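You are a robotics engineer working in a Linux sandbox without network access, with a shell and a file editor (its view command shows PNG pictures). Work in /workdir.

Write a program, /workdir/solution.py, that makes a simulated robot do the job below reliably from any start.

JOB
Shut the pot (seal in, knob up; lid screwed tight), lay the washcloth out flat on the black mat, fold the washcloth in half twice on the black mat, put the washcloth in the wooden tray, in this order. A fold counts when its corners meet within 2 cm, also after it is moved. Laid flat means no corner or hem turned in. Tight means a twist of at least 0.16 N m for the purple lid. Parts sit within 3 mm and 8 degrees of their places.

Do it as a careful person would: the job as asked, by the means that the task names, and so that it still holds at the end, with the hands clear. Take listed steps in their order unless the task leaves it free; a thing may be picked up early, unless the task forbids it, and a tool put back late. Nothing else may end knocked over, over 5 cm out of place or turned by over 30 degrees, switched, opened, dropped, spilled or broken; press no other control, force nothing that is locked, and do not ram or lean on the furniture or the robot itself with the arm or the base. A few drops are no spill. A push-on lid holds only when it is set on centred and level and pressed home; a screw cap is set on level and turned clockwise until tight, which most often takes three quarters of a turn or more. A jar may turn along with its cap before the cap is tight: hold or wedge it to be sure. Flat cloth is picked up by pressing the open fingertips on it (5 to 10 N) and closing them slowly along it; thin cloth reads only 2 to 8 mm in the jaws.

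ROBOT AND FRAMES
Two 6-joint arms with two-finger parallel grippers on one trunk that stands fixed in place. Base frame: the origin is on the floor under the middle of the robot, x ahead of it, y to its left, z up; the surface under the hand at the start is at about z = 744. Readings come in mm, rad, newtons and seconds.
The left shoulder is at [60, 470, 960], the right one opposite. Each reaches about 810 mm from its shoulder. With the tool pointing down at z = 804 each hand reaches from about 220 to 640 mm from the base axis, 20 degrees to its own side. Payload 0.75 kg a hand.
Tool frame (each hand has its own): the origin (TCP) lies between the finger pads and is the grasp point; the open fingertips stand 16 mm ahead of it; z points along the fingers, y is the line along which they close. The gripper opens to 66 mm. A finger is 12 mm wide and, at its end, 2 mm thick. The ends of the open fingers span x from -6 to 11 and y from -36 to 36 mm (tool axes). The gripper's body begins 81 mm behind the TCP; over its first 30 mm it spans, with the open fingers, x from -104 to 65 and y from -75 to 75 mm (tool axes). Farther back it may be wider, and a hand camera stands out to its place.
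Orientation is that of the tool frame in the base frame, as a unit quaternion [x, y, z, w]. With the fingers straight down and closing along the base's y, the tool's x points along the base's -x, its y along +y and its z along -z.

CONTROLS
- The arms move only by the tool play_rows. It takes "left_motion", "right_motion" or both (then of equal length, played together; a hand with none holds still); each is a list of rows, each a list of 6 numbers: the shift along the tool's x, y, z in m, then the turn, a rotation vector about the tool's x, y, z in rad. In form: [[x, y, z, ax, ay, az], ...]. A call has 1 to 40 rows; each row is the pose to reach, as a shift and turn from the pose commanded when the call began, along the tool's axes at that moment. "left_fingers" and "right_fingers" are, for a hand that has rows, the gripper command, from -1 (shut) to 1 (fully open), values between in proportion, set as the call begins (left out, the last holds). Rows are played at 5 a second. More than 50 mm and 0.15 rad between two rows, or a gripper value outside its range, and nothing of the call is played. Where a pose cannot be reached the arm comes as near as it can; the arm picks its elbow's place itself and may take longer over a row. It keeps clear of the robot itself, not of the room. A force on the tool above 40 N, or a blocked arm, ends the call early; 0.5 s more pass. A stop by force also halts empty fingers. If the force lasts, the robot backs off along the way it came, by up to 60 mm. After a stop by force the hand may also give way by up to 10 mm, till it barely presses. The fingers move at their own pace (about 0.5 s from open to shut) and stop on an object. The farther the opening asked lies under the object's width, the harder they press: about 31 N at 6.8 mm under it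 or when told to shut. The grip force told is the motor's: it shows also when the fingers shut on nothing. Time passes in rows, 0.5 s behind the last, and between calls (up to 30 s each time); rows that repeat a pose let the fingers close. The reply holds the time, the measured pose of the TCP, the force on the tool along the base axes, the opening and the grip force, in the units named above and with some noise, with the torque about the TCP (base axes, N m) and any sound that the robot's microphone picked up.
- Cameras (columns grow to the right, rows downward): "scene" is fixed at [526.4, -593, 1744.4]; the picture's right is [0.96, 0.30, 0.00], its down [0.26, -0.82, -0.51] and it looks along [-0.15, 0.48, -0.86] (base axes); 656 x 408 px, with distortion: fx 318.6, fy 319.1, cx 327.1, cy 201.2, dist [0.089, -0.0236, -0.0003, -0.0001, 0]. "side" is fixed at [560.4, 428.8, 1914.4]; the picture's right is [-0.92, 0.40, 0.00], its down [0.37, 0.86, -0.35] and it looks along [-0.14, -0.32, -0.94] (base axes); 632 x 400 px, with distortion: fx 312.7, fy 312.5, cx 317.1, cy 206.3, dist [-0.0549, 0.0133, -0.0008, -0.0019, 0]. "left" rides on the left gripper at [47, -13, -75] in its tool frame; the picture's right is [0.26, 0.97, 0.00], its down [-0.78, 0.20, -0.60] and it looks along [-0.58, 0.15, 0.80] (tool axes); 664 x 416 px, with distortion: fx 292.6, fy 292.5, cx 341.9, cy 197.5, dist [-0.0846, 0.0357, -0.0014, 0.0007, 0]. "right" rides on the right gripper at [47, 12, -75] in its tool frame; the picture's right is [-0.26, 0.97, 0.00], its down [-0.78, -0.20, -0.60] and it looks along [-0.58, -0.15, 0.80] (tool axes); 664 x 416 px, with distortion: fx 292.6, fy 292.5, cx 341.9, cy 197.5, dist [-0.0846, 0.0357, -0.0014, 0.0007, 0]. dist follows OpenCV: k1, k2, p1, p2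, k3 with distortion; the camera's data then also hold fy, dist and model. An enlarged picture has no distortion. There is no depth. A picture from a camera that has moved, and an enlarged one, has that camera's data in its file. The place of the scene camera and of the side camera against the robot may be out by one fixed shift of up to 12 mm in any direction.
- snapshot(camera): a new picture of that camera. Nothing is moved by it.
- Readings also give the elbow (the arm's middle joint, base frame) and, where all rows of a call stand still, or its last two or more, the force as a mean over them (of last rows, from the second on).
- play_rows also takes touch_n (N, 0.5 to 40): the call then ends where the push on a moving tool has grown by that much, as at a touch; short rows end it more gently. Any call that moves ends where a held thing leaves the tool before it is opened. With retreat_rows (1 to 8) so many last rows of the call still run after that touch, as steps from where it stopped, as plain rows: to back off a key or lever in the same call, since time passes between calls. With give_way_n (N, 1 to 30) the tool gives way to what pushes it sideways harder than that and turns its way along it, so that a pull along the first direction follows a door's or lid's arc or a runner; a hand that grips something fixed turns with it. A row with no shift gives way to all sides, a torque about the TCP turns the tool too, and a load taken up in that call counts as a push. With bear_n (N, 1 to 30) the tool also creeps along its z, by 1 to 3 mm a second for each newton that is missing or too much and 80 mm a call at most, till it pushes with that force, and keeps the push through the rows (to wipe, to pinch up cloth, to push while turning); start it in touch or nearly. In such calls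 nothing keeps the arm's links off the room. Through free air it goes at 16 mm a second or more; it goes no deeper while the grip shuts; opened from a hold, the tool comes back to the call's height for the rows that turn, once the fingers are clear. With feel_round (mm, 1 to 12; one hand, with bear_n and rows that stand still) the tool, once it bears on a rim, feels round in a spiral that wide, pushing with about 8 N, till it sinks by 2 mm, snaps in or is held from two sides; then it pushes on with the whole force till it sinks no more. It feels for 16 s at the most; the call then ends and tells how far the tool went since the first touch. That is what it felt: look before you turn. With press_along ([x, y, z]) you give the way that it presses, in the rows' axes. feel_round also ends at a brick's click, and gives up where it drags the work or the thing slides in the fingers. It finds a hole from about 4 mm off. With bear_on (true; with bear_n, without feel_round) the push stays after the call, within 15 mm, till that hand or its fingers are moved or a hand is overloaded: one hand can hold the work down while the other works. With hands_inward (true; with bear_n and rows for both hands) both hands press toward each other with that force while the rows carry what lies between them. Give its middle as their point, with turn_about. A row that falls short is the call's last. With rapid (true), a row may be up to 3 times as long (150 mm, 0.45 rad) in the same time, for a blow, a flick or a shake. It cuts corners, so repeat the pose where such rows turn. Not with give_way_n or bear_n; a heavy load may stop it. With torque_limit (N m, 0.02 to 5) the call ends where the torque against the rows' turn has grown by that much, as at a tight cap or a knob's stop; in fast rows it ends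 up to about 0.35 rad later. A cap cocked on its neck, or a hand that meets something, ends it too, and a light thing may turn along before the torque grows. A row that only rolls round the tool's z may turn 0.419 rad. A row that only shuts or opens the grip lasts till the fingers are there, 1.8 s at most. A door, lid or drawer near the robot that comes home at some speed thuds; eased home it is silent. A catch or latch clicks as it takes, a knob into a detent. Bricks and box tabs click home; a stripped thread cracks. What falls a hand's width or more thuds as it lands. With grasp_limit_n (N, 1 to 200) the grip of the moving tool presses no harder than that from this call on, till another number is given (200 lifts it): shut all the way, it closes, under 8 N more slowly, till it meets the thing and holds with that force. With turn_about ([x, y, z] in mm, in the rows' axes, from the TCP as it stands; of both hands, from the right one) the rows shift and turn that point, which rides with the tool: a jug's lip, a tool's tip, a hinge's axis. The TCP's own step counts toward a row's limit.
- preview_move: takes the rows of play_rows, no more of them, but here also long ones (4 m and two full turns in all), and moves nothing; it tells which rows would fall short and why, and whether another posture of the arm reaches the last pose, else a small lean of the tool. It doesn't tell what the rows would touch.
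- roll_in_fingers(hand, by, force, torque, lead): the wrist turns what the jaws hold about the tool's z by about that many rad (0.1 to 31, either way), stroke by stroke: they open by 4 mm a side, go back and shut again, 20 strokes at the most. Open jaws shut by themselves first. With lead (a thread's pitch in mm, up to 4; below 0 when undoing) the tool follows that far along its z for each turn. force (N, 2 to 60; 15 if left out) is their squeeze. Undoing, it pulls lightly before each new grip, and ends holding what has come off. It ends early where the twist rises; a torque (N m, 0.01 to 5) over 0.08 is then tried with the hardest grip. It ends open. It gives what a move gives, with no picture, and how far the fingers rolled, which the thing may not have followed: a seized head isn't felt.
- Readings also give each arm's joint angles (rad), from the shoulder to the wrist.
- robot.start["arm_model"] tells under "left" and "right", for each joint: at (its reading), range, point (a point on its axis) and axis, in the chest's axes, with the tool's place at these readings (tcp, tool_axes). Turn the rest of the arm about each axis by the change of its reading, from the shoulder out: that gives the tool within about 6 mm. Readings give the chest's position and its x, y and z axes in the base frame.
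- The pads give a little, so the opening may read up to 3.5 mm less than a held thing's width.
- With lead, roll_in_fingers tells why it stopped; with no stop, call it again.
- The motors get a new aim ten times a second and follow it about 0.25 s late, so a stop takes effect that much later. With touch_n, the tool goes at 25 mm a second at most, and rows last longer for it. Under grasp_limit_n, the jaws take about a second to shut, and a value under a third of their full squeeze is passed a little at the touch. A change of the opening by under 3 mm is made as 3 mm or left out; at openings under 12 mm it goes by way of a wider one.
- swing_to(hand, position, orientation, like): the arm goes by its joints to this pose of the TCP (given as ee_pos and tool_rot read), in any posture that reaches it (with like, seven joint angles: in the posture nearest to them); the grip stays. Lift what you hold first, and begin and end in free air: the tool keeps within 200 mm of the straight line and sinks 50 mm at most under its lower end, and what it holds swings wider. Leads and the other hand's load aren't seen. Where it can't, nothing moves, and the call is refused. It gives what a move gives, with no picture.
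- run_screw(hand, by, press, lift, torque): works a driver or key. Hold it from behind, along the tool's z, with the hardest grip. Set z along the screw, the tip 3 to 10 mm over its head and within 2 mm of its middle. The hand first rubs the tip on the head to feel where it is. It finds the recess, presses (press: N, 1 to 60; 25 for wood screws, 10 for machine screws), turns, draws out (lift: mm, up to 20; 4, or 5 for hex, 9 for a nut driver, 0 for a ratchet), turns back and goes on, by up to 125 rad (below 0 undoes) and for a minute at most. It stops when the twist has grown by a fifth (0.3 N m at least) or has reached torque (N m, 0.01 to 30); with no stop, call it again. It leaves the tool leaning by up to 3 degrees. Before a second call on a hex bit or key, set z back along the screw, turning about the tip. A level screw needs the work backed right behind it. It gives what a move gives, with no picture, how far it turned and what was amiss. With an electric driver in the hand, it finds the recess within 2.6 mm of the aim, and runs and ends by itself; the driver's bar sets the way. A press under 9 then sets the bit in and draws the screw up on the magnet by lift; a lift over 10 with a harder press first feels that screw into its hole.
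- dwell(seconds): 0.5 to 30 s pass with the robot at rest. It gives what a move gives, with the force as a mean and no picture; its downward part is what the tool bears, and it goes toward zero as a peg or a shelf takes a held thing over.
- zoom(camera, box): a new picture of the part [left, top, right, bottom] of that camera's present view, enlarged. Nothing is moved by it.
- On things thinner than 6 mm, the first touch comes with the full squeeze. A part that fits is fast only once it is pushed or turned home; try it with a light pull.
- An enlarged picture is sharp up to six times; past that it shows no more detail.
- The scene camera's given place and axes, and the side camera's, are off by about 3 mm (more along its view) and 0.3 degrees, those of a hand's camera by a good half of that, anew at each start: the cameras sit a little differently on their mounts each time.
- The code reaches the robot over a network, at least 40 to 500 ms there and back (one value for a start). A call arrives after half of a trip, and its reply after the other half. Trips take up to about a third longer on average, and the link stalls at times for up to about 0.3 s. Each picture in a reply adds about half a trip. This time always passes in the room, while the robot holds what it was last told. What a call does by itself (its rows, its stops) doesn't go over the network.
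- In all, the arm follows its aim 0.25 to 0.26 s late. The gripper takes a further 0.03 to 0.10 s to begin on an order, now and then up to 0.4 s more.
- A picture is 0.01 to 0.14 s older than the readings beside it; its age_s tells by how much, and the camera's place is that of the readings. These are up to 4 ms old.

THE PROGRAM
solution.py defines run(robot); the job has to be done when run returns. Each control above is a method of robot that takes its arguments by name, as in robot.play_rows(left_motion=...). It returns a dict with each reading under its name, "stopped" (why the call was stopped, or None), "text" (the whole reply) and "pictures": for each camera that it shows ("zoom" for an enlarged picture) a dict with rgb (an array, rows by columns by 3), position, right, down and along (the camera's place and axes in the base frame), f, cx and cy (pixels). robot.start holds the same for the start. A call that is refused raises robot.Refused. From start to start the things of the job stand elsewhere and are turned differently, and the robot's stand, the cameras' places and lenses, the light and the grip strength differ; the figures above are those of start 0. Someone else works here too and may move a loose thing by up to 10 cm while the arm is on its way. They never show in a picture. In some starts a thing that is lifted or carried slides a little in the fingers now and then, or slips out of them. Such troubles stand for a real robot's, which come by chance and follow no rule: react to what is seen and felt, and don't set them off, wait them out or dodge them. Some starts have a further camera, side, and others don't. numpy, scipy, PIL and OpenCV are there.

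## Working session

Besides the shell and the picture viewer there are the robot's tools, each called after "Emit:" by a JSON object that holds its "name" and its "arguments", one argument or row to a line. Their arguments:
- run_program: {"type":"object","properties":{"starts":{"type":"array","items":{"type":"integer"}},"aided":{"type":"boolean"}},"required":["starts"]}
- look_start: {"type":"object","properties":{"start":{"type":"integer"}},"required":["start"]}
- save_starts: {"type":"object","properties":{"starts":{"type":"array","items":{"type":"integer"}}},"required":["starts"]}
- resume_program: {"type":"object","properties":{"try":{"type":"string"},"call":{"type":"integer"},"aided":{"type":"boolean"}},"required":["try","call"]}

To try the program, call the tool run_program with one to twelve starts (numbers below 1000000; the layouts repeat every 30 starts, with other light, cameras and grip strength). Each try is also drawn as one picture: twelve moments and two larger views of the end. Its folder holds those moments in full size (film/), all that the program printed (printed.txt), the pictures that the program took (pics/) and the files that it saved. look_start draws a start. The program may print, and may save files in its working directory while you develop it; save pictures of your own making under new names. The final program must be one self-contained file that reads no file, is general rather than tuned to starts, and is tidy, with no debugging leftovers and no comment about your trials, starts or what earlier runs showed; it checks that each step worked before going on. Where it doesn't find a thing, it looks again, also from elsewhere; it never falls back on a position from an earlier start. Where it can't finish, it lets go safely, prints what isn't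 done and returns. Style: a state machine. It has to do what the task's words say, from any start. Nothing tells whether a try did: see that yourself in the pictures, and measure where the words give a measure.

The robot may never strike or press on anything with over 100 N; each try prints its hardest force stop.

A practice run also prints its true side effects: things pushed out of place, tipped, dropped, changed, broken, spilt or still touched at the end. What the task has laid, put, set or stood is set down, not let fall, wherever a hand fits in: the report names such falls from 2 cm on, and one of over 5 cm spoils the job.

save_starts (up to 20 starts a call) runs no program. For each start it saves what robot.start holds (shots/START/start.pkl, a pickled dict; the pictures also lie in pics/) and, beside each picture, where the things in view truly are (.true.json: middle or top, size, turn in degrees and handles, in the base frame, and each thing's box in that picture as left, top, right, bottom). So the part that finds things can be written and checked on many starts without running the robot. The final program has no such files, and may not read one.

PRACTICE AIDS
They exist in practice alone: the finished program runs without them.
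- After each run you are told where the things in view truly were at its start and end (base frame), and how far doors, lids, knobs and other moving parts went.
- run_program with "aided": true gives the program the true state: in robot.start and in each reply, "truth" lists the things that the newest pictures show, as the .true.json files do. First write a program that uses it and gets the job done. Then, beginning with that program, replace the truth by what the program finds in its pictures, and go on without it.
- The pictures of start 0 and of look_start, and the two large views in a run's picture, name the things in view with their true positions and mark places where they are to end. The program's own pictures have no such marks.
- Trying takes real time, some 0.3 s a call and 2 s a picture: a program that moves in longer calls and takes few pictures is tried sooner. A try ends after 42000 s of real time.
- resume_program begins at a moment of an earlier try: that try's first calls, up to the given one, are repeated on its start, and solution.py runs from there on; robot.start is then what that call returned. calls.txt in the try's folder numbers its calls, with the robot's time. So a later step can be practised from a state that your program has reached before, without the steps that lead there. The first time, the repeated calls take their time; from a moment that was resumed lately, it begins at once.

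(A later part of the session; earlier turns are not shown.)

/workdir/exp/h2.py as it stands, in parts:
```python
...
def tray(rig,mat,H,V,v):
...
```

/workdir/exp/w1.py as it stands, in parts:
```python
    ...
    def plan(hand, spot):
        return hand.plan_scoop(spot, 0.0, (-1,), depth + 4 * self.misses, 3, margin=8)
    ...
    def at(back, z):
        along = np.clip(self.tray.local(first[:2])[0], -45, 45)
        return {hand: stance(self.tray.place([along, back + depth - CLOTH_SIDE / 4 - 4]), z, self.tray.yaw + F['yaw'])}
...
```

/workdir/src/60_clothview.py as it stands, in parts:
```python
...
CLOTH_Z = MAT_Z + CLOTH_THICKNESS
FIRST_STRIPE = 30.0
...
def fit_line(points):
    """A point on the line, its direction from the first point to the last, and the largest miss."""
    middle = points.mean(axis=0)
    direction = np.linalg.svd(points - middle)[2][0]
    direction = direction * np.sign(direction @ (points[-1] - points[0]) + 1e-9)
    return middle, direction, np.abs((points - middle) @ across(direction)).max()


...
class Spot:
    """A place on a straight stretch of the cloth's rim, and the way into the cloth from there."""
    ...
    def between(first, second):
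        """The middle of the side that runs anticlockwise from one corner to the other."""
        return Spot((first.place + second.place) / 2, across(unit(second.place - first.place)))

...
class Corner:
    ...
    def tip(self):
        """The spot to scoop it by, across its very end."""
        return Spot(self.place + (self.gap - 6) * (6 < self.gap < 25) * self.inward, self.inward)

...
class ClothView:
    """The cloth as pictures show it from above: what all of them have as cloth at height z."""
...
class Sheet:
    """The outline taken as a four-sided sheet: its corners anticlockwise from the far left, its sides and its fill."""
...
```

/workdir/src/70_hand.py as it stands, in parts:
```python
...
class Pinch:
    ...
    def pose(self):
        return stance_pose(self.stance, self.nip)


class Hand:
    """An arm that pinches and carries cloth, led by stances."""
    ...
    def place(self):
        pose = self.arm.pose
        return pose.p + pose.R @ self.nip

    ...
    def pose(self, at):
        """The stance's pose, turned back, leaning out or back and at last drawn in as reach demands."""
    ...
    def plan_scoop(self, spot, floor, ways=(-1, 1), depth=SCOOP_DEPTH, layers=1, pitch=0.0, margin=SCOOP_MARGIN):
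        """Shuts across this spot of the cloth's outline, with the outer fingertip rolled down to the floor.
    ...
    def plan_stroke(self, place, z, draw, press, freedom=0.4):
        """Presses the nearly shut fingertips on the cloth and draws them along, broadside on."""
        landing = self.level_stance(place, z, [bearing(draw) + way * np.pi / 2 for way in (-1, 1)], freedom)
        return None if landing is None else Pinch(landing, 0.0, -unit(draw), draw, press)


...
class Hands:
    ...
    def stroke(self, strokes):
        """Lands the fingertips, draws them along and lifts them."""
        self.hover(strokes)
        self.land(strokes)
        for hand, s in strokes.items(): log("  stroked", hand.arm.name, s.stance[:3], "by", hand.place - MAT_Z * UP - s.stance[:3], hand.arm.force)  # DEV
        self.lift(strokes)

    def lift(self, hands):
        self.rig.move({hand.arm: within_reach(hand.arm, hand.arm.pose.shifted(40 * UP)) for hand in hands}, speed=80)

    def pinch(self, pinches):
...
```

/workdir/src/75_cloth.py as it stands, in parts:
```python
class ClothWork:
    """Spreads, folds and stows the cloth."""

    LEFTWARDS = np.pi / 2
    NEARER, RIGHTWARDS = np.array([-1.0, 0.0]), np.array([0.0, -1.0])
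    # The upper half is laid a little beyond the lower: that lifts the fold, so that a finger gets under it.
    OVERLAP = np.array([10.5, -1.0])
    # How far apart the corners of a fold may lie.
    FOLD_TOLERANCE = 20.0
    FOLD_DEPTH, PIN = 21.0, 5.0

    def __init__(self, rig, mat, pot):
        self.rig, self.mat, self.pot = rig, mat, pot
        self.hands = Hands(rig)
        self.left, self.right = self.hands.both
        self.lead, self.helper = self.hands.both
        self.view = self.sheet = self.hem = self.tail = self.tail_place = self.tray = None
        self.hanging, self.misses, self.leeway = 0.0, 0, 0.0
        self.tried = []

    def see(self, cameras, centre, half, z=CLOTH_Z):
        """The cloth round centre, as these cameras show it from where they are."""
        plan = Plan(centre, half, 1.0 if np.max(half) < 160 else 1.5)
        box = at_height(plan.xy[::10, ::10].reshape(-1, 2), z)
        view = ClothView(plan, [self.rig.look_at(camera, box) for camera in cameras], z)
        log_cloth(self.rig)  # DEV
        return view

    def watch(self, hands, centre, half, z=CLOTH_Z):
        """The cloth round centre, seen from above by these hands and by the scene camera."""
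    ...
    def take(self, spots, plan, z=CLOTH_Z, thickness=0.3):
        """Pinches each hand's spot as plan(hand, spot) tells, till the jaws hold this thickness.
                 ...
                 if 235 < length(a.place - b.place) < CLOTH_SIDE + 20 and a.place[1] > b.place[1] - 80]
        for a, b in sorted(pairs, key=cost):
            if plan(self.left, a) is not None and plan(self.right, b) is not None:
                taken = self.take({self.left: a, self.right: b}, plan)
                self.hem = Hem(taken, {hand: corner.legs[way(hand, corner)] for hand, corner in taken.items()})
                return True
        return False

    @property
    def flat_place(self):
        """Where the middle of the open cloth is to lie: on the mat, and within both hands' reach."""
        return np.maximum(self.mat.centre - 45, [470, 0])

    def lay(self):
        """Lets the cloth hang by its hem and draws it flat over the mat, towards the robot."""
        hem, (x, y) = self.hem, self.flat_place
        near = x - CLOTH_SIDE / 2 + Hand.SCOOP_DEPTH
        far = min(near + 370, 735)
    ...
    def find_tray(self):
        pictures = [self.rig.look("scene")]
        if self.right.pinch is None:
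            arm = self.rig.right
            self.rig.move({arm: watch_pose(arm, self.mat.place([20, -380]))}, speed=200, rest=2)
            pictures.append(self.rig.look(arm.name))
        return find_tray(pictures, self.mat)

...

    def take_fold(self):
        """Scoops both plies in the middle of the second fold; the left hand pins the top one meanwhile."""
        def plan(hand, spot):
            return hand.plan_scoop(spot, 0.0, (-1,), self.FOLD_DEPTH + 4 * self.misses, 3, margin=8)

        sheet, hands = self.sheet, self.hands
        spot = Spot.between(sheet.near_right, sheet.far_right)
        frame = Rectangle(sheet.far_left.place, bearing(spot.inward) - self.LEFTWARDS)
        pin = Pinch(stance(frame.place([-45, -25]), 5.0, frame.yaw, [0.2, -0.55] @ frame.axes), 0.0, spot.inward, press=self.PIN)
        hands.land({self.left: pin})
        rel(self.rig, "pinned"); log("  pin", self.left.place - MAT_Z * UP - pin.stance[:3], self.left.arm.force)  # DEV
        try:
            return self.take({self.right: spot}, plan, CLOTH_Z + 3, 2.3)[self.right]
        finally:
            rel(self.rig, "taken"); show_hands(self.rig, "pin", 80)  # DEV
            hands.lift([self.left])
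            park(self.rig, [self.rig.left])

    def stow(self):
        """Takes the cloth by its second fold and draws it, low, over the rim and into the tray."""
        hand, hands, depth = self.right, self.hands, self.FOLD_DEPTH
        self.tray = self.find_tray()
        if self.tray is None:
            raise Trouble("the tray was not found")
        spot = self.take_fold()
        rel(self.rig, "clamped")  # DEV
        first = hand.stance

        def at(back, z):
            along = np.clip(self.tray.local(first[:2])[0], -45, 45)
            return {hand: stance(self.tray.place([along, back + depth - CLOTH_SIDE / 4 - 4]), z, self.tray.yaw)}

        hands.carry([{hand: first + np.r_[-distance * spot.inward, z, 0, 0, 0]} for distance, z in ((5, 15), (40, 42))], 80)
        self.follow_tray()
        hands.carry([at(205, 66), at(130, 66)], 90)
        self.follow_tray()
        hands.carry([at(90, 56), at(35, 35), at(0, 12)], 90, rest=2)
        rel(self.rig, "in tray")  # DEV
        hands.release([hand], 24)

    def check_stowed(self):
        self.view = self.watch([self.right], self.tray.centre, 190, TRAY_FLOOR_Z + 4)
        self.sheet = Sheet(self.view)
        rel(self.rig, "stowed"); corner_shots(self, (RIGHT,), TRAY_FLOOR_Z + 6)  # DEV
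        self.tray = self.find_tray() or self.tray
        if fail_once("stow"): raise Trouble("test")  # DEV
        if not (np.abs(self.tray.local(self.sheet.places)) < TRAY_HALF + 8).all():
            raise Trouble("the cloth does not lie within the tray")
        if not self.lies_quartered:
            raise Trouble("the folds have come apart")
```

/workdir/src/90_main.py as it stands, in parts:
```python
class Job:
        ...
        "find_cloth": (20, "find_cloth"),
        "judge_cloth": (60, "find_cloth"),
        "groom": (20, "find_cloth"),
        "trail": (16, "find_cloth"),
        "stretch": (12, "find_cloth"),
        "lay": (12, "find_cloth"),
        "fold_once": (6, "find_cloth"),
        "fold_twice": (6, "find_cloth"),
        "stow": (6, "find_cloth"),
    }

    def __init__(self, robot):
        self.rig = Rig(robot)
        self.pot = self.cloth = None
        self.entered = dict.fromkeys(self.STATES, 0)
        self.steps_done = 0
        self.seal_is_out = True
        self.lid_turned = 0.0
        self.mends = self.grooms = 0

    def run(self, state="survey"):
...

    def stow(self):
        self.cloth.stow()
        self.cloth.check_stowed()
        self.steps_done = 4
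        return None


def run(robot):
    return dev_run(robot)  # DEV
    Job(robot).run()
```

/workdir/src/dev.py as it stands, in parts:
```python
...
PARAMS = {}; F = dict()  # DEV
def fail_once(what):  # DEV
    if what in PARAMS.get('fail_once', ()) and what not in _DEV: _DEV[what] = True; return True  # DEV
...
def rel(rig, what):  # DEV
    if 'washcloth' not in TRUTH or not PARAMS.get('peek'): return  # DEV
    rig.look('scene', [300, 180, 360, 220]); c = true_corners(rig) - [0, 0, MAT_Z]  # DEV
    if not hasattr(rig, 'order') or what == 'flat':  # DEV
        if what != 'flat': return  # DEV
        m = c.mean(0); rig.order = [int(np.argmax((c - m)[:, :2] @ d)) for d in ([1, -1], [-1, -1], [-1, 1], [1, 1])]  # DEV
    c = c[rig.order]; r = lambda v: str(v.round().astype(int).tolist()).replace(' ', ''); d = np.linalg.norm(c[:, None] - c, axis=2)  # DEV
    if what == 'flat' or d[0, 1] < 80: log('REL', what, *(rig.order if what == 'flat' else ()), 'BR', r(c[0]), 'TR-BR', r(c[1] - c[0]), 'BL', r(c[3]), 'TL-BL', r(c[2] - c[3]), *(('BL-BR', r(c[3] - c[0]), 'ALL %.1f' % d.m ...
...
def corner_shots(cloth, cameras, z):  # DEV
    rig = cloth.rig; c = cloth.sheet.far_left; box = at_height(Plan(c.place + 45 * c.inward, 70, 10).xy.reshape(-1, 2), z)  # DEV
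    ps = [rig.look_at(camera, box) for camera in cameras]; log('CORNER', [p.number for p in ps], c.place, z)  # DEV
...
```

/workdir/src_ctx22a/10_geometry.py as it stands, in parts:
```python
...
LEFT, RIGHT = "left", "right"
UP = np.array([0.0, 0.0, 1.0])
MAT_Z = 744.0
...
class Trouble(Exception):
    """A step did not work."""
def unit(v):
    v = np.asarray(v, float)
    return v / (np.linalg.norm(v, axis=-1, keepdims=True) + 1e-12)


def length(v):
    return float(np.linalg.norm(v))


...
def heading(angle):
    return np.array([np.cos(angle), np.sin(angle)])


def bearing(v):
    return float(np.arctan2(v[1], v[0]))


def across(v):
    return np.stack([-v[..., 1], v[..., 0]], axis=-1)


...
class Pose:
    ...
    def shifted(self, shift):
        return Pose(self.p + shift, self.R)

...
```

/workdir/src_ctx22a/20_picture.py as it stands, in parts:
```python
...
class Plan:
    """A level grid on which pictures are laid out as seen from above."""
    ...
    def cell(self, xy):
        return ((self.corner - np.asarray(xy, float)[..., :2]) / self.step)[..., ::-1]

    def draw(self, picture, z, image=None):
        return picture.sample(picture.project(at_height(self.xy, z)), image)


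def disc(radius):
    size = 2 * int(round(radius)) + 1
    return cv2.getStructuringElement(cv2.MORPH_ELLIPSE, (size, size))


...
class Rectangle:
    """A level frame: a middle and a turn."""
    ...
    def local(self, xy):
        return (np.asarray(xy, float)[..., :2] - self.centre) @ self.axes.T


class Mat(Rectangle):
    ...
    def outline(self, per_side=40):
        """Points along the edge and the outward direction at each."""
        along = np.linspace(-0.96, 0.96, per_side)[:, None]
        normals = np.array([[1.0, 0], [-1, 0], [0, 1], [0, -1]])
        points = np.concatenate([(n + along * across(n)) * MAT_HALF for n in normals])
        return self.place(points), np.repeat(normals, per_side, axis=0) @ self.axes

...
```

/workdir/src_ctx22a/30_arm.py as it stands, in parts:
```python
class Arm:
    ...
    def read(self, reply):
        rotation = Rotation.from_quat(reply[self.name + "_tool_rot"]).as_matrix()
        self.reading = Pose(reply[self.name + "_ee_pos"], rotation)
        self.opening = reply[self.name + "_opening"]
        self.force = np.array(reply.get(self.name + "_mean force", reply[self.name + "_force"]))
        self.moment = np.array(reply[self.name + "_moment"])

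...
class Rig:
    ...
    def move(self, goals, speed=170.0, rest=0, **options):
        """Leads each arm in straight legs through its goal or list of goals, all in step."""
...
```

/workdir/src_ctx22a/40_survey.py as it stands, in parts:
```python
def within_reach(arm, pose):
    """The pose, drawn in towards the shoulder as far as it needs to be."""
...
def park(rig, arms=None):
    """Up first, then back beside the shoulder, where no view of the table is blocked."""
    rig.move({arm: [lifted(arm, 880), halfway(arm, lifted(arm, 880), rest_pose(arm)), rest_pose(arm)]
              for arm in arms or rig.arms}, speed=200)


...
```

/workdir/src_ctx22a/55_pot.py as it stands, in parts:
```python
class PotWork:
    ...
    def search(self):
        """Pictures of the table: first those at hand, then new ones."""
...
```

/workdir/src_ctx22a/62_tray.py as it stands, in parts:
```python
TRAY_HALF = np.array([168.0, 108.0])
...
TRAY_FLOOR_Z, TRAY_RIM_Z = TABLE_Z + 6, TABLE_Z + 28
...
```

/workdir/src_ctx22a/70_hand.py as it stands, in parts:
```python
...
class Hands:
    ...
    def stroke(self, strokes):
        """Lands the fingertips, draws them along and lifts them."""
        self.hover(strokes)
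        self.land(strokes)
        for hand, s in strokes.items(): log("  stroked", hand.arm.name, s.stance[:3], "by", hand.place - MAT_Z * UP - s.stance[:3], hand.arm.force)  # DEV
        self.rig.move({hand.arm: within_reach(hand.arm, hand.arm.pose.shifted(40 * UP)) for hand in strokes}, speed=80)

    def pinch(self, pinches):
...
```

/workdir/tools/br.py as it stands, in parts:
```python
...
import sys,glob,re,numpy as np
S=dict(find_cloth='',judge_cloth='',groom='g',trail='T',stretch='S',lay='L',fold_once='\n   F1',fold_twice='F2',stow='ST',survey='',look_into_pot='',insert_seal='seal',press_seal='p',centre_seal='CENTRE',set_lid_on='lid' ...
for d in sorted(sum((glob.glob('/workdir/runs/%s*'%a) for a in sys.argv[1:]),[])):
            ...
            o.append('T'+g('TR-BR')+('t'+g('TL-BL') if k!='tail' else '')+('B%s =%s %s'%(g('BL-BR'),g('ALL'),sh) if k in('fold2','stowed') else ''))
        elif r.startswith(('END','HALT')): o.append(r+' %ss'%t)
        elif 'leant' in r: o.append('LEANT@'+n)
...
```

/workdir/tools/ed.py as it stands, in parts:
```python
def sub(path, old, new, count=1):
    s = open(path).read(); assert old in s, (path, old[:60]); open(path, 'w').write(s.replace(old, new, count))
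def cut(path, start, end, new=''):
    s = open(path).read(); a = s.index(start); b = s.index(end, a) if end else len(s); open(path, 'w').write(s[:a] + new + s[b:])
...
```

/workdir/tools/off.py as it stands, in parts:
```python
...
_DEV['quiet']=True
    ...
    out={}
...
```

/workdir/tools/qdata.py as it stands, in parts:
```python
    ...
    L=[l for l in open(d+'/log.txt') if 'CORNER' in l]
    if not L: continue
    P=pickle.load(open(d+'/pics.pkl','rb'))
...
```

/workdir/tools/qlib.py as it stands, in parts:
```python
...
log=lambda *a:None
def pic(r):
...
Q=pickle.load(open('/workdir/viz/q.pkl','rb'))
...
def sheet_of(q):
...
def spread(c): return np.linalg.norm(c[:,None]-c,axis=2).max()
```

View /workdir/viz/a.png

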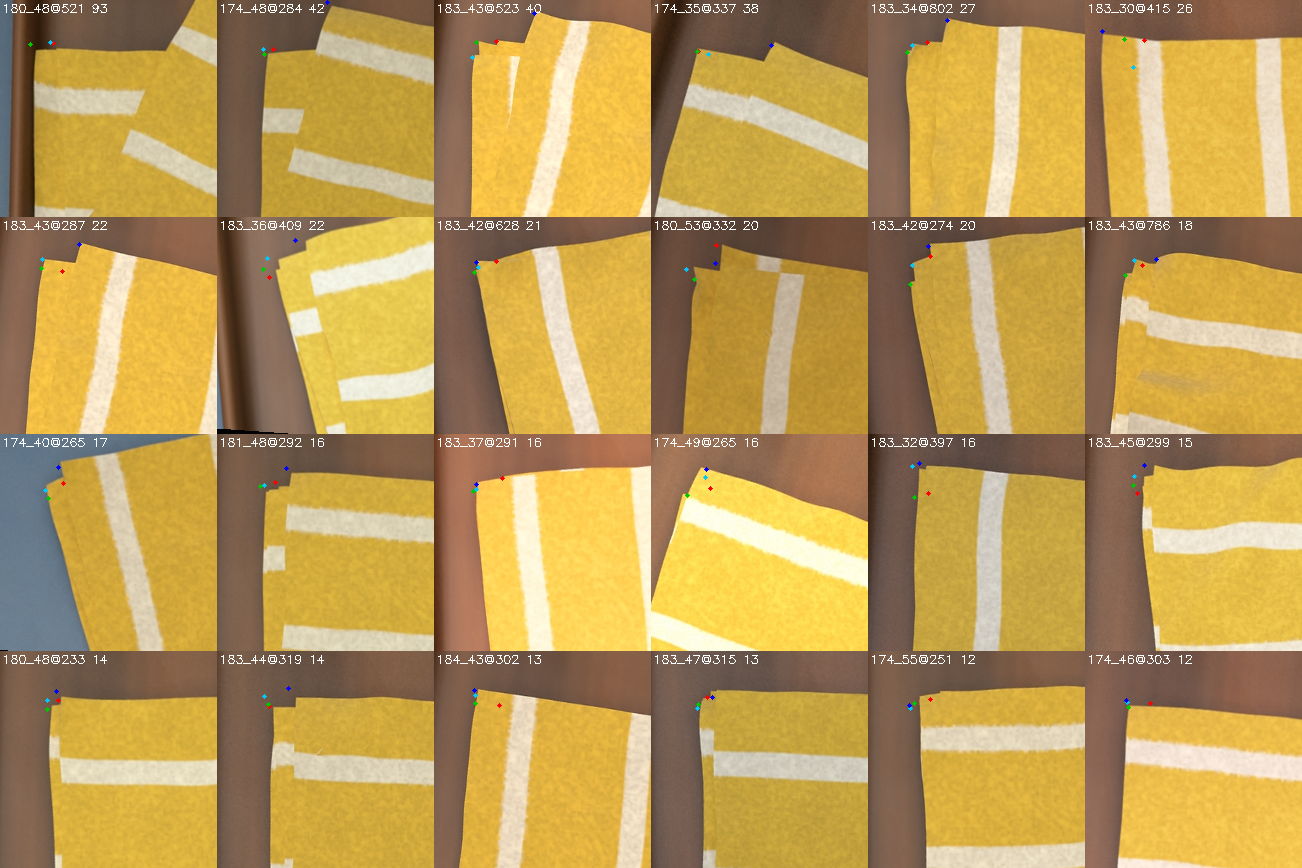

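```bash
cd /workdir; cat > /tmp/v.py <<'EOF'
exec(open("/workdir/tools/qlib.py").read())
def open_corner(view, frame):
    near = view.outline[view.clear & (np.linalg.norm(view.outline - frame.centre, axis=1) < 45)]
    outer, inner = (near[np.argmax(near @ heading(frame.yaw + slant))] for slant in (0.45, np.pi / 2 - 0.45))
    middle=(outer+inner)/2
    reach = np.linalg.norm(view.plan.xy - middle, axis=2)
    white = cv2.morphologyEx(np.uint8((view.stripes > 0.5) & (reach < 78)), cv2.MORPH_OPEN, disc(5))
    labels = cv2.connectedComponents(white)[1]
    if not labels.any(): return outer,inner,None
    point, direction, _ = fit_line(view.plan.xy[labels == np.bincount(labels[labels > 0]).argmax()])
    return outer,inner,[abs((t-point)@across(direction))-FIRST_STRIPE for t in (outer,inner)]
for k,q in sorted(Q.items(),key=lambda kv:(kv[1]['tray'],-spread(kv[1]['c']))):
    c=q['c']; v,s=sheet_of(q); z=TRAY_FLOOR_Z+6 if q['tray'] else CLOTH_Z+4
    fl=s.far_left; frame=Rectangle(fl.place,bearing(fl.place-s.near_right.place)-np.pi/4)
    view=ClothView(Plan(fl.place+35*fl.inward,70,1.0),[pic(q['close'][0])],z)
    o,i,d=open_corner(view,frame); n=(i-o)@frame.axes.T
    r=lambda v:'%d,%d'%tuple(np.round(v@frame.axes.T))
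    if spread(c)>14.5 or length(n)>11: print('%-11s %s 3d %4.1f xy %4.1f | notch %4.1f (%s) d %s | T%s I%s B%s z%d | %s'%(k,'TR' if q['tray'] else 'ma',spread(c),spread(c[:,:2]),length(n),r(i-o),np.round(d).astype(int),r((c[1]-c[0])[:2]),r((c[2]-c[0])[:2]),r((c[3]-c[0])[:2]),c[3,2]-c[:,2].min(),s.sides.round().astype(int)))
EOF
python3 /tmp/v.py
```

```text
183_30@382  ma 3d 34.0 xy 30.0 | notch  5.9 (-4,4) d [-16 -12] | T-5,18 I-24,16 B-13,27 z16 | [151 132 154 153]
174_35@312  ma 3d 30.4 xy 30.4 | notch  1.9 (-1,1) d [-6 -7] | T-3,1 I-4,-11 B10,-27 z2 | [152 147 160 152]
183_42@241  ma 3d 24.4 xy 24.4 | notch 17.4 (-15,9) d [-9  2] | T-17,18 I-9,13 B-4,11 z4 | [147 133 153 151]
180_53@305  ma 3d 21.2 xy 20.2 | notch 22.3 (-16,15) d [-11   7] | T-14,13 I-17,11 B-17,9 z15 | [138 135 144 142]
174_27@314  ma 3d 20.6 xy 19.8 | notch  5.9 (-4,4) d [-4 -8] | T-6,12 I-11,17 B-12,15 z7 | [140 140 147 151]
182_78@266  ma 3d 20.5 xy 20.5 | notch  1.9 (-2,1) d [-12 -13] | T-10,18 I-7,9 B-6,12 z10 | [142 138 150 154]
183_45@266  ma 3d 20.3 xy 17.1 | notch  1.9 (-2,1) d [1 0] | T5,0 I10,2 B14,-10 z11 | [156 138 151 144]
182_77@313  ma 3d 19.9 xy 19.8 | notch  1.9 (-1,1) d [-8 -9] | T-8,17 I-11,17 B-9,15 z4 | [144 133 151 154]
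180_40@294  ma 3d 19.9 xy 19.8 | notch 15.7 (-12,10) d [-9  1] | T-12,16 I-7,11 B-4,10 z10 | [144 130 153 152]
180_40@490  ma 3d 18.8 xy 17.5 | notch  1.9 (-2,1) d [-1 -2] | T0,5 I9,5 B14,-5 z11 | [160 138 150 152]
174_46@278  ma 3d 18.6 xy 18.6 | notch  2.0 (-1,1) d [ -8 -10] | T-6,18 I-4,16 B-4,17 z3 | [140 141 153 154]
183_34@769  ma 3d 18.5 xy 14.2 | notch  1.9 (-1,1) d [11 13] | T-6,13 I-8,3 B-7,1 z15 | [148 148 156 147]
183_43@490  ma 3d 18.5 xy 17.5 | notch  9.9 (-6,8) d [-11  -3] | T-7,11 I-15,9 B-4,7 z7 | [144 147 153 151]
183_37@258  ma 3d 18.4 xy 18.4 | notch  9.8 (-6,8) d [-7  1] | T-9,16 I-9,11 B-6,11 z5 | [140 128 147 147]
174_49@240  ma 3d 17.3 xy 17.0 | notch  1.9 (-1,1) d [ -8 -10] | T-10,14 I1,9 B6,9 z4 | [155 140 155 148]
182_76@380  ma 3d 17.3 xy  8.6 | notch 17.2 (-12,13) d [-12   1] | T-4,3 I-5,1 B1,-3 z16 | [150 144 152 147]
174_55@226  ma 3d 16.8 xy 16.3 | notch  1.9 (-1,2) d [-7 -8] | T-4,14 I-9,14 B-7,15 z4 | [149 140 150 149]
174_40@240  ma 3d 16.6 xy 10.0 | notch  9.8 (-5,8) d [-12  -4] | T-6,8 I-4,8 B-3,6 z15 | [145 138 150 146]
183_32@364  ma 3d 16.6 xy 16.3 | notch 11.5 (-6,10) d [ 2 12] | T-2,8 I9,11 B14,3 z4 | [161 138 147 151]
183_43@753  ma 3d 16.4 xy 13.6 | notch 13.4 (-9,10) d [10  2] | T-9,11 I-6,0 B-9,6 z10 | [146 145 151 143]
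183_42@595  ma 3d 15.9 xy 12.0 | notch  6.0 (-3,5) d [ 7 12] | T-6,11 I-4,6 B-4,3 z15 | [148 146 153 148]
174_28@237  ma 3d 15.8 xy 15.6 | notch  1.9 (-1,2) d [-6 -7] | T-6,13 I-7,14 B-1,14 z8 | [146 136 149 138]
180_48@494  ma 3d 15.7 xy 15.6 | notch  2.0 (-1,1) d [11  9] | T-1,14 I-8,13 B-9,12 z9 | [152 149 153 145]
183_34@247  ma 3d 15.3 xy 10.2 | notch  2.0 (-2,1) d [-3 -4] | T-4,9 I-10,3 B-9,1 z12 | [155 149 152 151]
182_62@283  ma 3d 14.9 xy 14.9 | notch  1.9 (-1,1) d [12 13] | T-6,14 I-7,11 B-5,8 z6 | [147 145 152 143]
183_36@367  ma 3d 14.9 xy 14.3 | notch  1.9 (-1,2) d [-12 -14] | T3,0 I7,2 B11,-9 z4 | [153 140 147 155]
182_63@249  ma 3d 14.7 xy 13.4 | notch  9.8 (-5,9) d [-12  -3] | T-5,9 I-11,8 B-8,7 z8 | [143 143 153 154]
180_48@206  ma 3d 13.9 xy  8.5 | notch 11.5 (-5,10) d [ 5 -1] | T-5,3 I-1,5 B2,-1 z12 | [151 143 152 142]
180_35@182  ma 3d 13.2 xy 13.0 | notch 12.0 (-6,11) d [-19  -7] | T-3,8 I-6,12 B0,12 z3 | [151 115 156 145]
174_29@238  ma 3d 12.6 xy 12.2 | notch 11.8 (-8,9) d [-8  0] | T-2,4 I-7,10 B-1,3 z7 | [150 142 153 140]
182_74@419  ma 3d 11.7 xy  8.5 | notch 13.7 (-11,9) d [ -8 -18] | T-1,8 I5,3 B6,3 z8 | [155 136 149 146]
183_39@266  ma 3d 11.0 xy  9.8 | notch 13.6 (-10,9) d [ 4 12] | T-4,5 I-2,1 B4,-1 z8 | [150 144 151 147]
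180_48@521  TR 3d 92.6 xy 92.1 | notch  1.9 (-1,1) d [-6 -8] | T-1,11 I-2,0 B37,-73 z0 | [143 152 140 182]
174_48@284  TR 3d 41.9 xy 41.8 | notch 42.5 (-26,33) d [-11 -15] | T-4,4 I-2,4 B24,-27 z0 | [140 143 147 158]
183_43@523  TR 3d 39.6 xy 38.9 | notch 33.7 (-18,28) d [-11  15] | T-5,8 I-12,9 B16,-18 z0 | [148 145 144 162]
174_35@337  TR 3d 38.3 xy 38.0 | notch  3.9 (-3,3) d [ -7 -10] | T-1,0 I-2,-7 B9,-37 z5 | [147 152 141 158]
183_34@802  TR 3d 26.6 xy 24.2 | notch 26.0 (-16,20) d [-1 19] | T-5,10 I-7,5 B5,-12 z11 | [156 143 150 153]
183_30@415  TR 3d 26.2 xy 19.2 | notch  1.9 (-1,2) d [-10  -9] | T-2,9 I-19,4 B-7,15 z20 | [152 145 147 153]
183_43@287  TR 3d 22.0 xy 22.0 | notch 19.7 (-11,17) d [-8  8] | T-2,9 I1,8 B11,-8 z6 | [159 150 147 159]
183_36@409  TR 3d 21.6 xy 21.3 | notch  5.9 (-5,3) d [-14 -19] | T2,1 I7,-2 B12,-17 z4 | [156 147 143 148]
183_42@628  TR 3d 20.6 xy 12.8 | notch  5.7 (-4,4) d [2 5] | T-6,11 I-4,9 B-9,8 z17 | [148 148 149 147]
180_53@332  TR 3d 20.5 xy 19.8 | notch 19.7 (-15,13) d [ 5 18] | T-16,11 I-17,10 B-12,-3 z11 | [145 130 144 160]
183_42@274  TR 3d 19.5 xy 18.9 | notch 13.4 (-8,10) d [-8  3] | T-13,12 I-4,10 B2,0 z5 | [152 143 146 158]
183_43@786  TR 3d 18.4 xy 17.7 | notch  9.7 (-8,5) d [ -3 -12] | T-6,8 I-4,1 B1,-8 z5 | [150 149 144 158]
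174_40@265  TR 3d 16.9 xy 12.8 | notch 15.0 (-11,10) d [-8  2] | T-7,9 I-4,9 B1,-1 z14 | [152 131 148 116]
181_48@292  TR 3d 15.8 xy 15.8 | notch 17.3 (-10,14) d [ -7 -19] | T-4,6 I-4,4 B5,-7 z4 | [153 148 147 155]
183_37@291  TR 3d 15.7 xy 15.7 | notch  1.9 (-2,1) d [-9 -8] | T-6,14 I-6,12 B-4,12 z4 | [148 136 145 141]
174_49@265  TR 3d 15.7 xy 15.6 | notch  2.9 (-2,2) d [ -8 -10] | T-8,9 I4,4 B6,3 z4 | [157 150 146 141]
183_32@397  TR 3d 15.6 xy 13.9 | notch  5.8 (-3,5) d [2 6] | T-2,7 I10,7 B11,3 z7 | [160 146 144 146]
183_45@299  TR 3d 15.3 xy 10.6 | notch  9.6 (-7,7) d [8 1] | T2,1 I6,0 B7,-8 z11 | [156 145 148 149]
```

```bash
cd /workdir; cat > /tmp/v.py <<'EOF'
exec(open("/workdir/tools/qlib.py").read())
def top_tip(view, frame):
    run, best = np.arange(-85.0, 30.0), (0.0, None)
    for along, out in (frame.axes, frame.axes[::-1]):
        for slope in np.arange(-0.36, 0.37, 0.03):
            way, side = unit(along + slope * out), unit(out - slope * along)
            lines = frame.centre + np.arange(-75.0, 5.0)[:, None, None] * side + run[:, None] * way
            white = view.at(view.stripes, lines)
            shares = np.convolve(white[:, run < -15].mean(axis=1), np.bartlett(13) / 6, "same")
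            k = int(np.argmax(shares))
            if shares[k] > best[0]:
                end = np.argmax(np.cumsum(white[k] - 0.6))
                best = shares[k], lines[k, end] + FIRST_STRIPE * side
    return best
T=[];E=[]
for k,q in sorted(Q.items(),key=lambda kv:(not kv[1]['tray'],-spread(kv[1]['c']))):
    c=q['c']; v,s=sheet_of(q); z=TRAY_FLOOR_Z+6 if q['tray'] else CLOTH_Z+4
    fl=s.far_left; frame=Rectangle(fl.place,bearing(fl.place-s.near_right.place)-np.pi/4)
    p=pic(q['close'][0]); view=ClothView(Plan(fl.place+40*fl.inward,70,1.0),[p],z)
    near = view.outline[view.clear & (np.linalg.norm(view.outline - frame.centre, axis=1) < 38)]
    o,i=(near[np.argmax(near @ heading(frame.yaw + slant))] for slant in (0.4, np.pi / 2 - 0.4))
    sh,top=top_tip(view,frame)
    r=lambda v:'%d,%d'%tuple(np.round(v@frame.axes.T))
    ti=c[np.argmax(c[:,:2]@heading(frame.yaw+np.pi/2-.4)),:2]
    est=spread(np.array([o,i,top])); E.append((q['tray'],est,spread(c),*(((i-top)-(ti-c[3,:2]))@frame.axes.T)))
    if spread(c)>18 or est>14:
        print('%-11s %s 3d %4.1f xy %4.1f | est %4.1f sh %.1f  i-top %s true %s'%(k,'TR' if q['tray'] else 'ma',spread(c),spread(c[:,:2]),est,sh,r(i-top),r(ti-c[3,:2])))
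        im=cv2.resize(np.nan_to_num(view.plan.draw(p,z,p.rgb.astype(np.float32))).astype(np.uint8),None,fx=1.3,fy=1.3)
        f=lambda x:(view.plan.cell(x)*1.3).round().astype(np.int32)
        cv2.polylines(im,[f(view.outline)],True,(255,0,255),1)
        for x,col in((o,(255,0,0)),(i,(0,200,0)),(top,(0,0,255))): cv2.circle(im,f(x).tolist(),2,col,-1)
        cv2.putText(im,k,(2,175),0,.4,(0,0,0)); T.append(im[:180,:180])
E=np.array(E)
for t in(0,1): e=E[E[:,0]==t]; print(np.median(e[:,3:],0),np.percentile(np.abs(e[:,3:]-np.median(e[:,3:],0)),[50,85],axis=0))
T=T[:28]; T+=[T[0]*0]*(-len(T)%7)
cv2.imwrite('/workdir/viz/a.png',np.vstack([np.hstack(T[i:i+7]) for i in range(0,len(T),7)])[...,::-1])
EOF
python3 /tmp/v.py
```

```text
180_48@521  TR 3d 92.6 xy 92.1 | est 11.4 sh 0.6  i-top -11,4 true -38,84
174_48@284  TR 3d 41.9 xy 41.8 | est 43.6 sh 0.9  i-top 24,18 true -26,31
183_43@523  TR 3d 39.6 xy 38.9 | est 39.4 sh 1.0  i-top -26,22 true -21,26
174_35@337  TR 3d 38.3 xy 38.0 | est 12.9 sh 1.0  i-top -12,4 true -9,37
183_34@802  TR 3d 26.6 xy 24.2 | est 27.9 sh 1.0  i-top -17,22 true -11,22
183_30@415  TR 3d 26.2 xy 19.2 | est 10.9 sh 1.0  i-top 3,-9 true 0,0
183_43@287  TR 3d 22.0 xy 22.0 | est 21.6 sh 1.0  i-top -11,8 true -10,17
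183_36@409  TR 3d 21.6 xy 21.3 | est 23.6 sh 1.0  i-top -18,16 true -10,19
183_42@628  TR 3d 20.6 xy 12.8 | est  5.7 sh 1.0  i-top -5,3 true 3,4
180_53@332  TR 3d 20.5 xy 19.8 | est 19.7 sh 1.0  i-top -5,17 true -4,13
183_42@274  TR 3d 19.5 xy 18.9 | est 13.4 sh 1.0  i-top -8,3 true -6,10
183_43@786  TR 3d 18.4 xy 17.7 | est 14.1 sh 1.0  i-top -7,12 true -7,16
174_40@265  TR 3d 16.9 xy 12.8 | est 15.6 sh 1.0  i-top -10,2 true -5,10
181_48@292  TR 3d 15.8 xy 15.8 | est 21.1 sh 1.0  i-top -17,12 true -9,13
183_30@382  ma 3d 34.0 xy 30.0 | est 16.6 sh 1.0  i-top -5,-10 true 0,0
174_35@312  ma 3d 30.4 xy 30.4 | est  7.9 sh 1.0  i-top -8,1 true -10,27
183_42@241  ma 3d 24.4 xy 24.4 | est 19.3 sh 1.0  i-top -16,1 true -13,7
180_53@305  ma 3d 21.2 xy 20.2 | est 23.8 sh 1.0  i-top -10,7 true 3,3
174_27@314  ma 3d 20.6 xy 19.8 | est 11.1 sh 1.0  i-top -11,4 true 2,2
182_78@266  ma 3d 20.5 xy 20.5 | est 21.2 sh 1.0  i-top -13,12 true -3,6
183_45@266  ma 3d 20.3 xy 17.1 | est  9.4 sh 1.0  i-top 0,9 true -4,11
182_77@313  ma 3d 19.9 xy 19.8 | est 10.6 sh 1.0  i-top -9,6 true 1,2
180_40@294  ma 3d 19.9 xy 19.8 | est 15.5 sh 1.0  i-top -8,-2 true -8,6
180_40@490  ma 3d 18.8 xy 17.5 | est 13.2 sh 1.0  i-top -2,10 true -5,10
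174_46@278  ma 3d 18.6 xy 18.6 | est  8.9 sh 1.0  i-top -9,1 true 0,0
183_34@769  ma 3d 18.5 xy 14.2 | est 15.3 sh 0.9  i-top -2,11 true 1,12
183_43@490  ma 3d 18.5 xy 17.5 | est 10.3 sh 1.0  i-top -3,-4 true -3,4
183_37@258  ma 3d 18.4 xy 18.4 | est 19.6 sh 1.0  i-top -7,0 true -3,5
182_76@380  ma 3d 17.3 xy  8.6 | est 17.0 sh 1.0  i-top -8,0 true -6,6
183_43@753  ma 3d 16.4 xy 13.6 | est 15.0 sh 1.0  i-top 0,10 true 0,4
183_36@367  ma 3d 14.9 xy 14.3 | est 19.3 sh 1.0  i-top -14,13 true -4,11
180_35@182  ma 3d 13.2 xy 13.0 | est 17.2 sh 1.0  i-top -1,-4 true 0,0
183_44@277  ma 3d 12.8 xy 12.2 | est 14.3 sh 1.0  i-top -1,14 true -3,9
182_74@419  ma 3d 11.7 xy  8.5 | est 20.3 sh 1.0  i-top -19,8 true -7,5
183_41@374  ma 3d  8.6 xy  8.5 | est 16.2 sh 1.0  i-top -15,6 true -2,2
[-4.2  1.4] [[4.3 3.5]
 [7.4 7.6]]
[-2.5 -3.3] [[3.9 2.9]
 [7.8 7.6]]
```

View /workdir/viz/a.png

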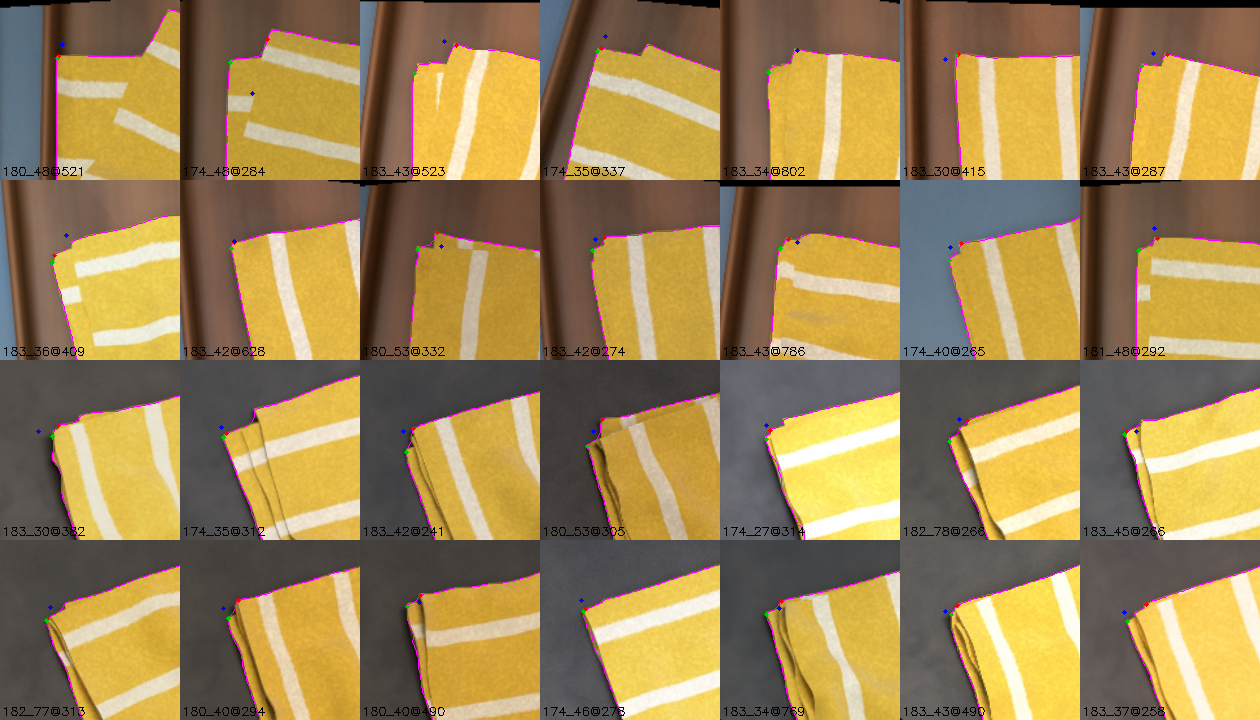

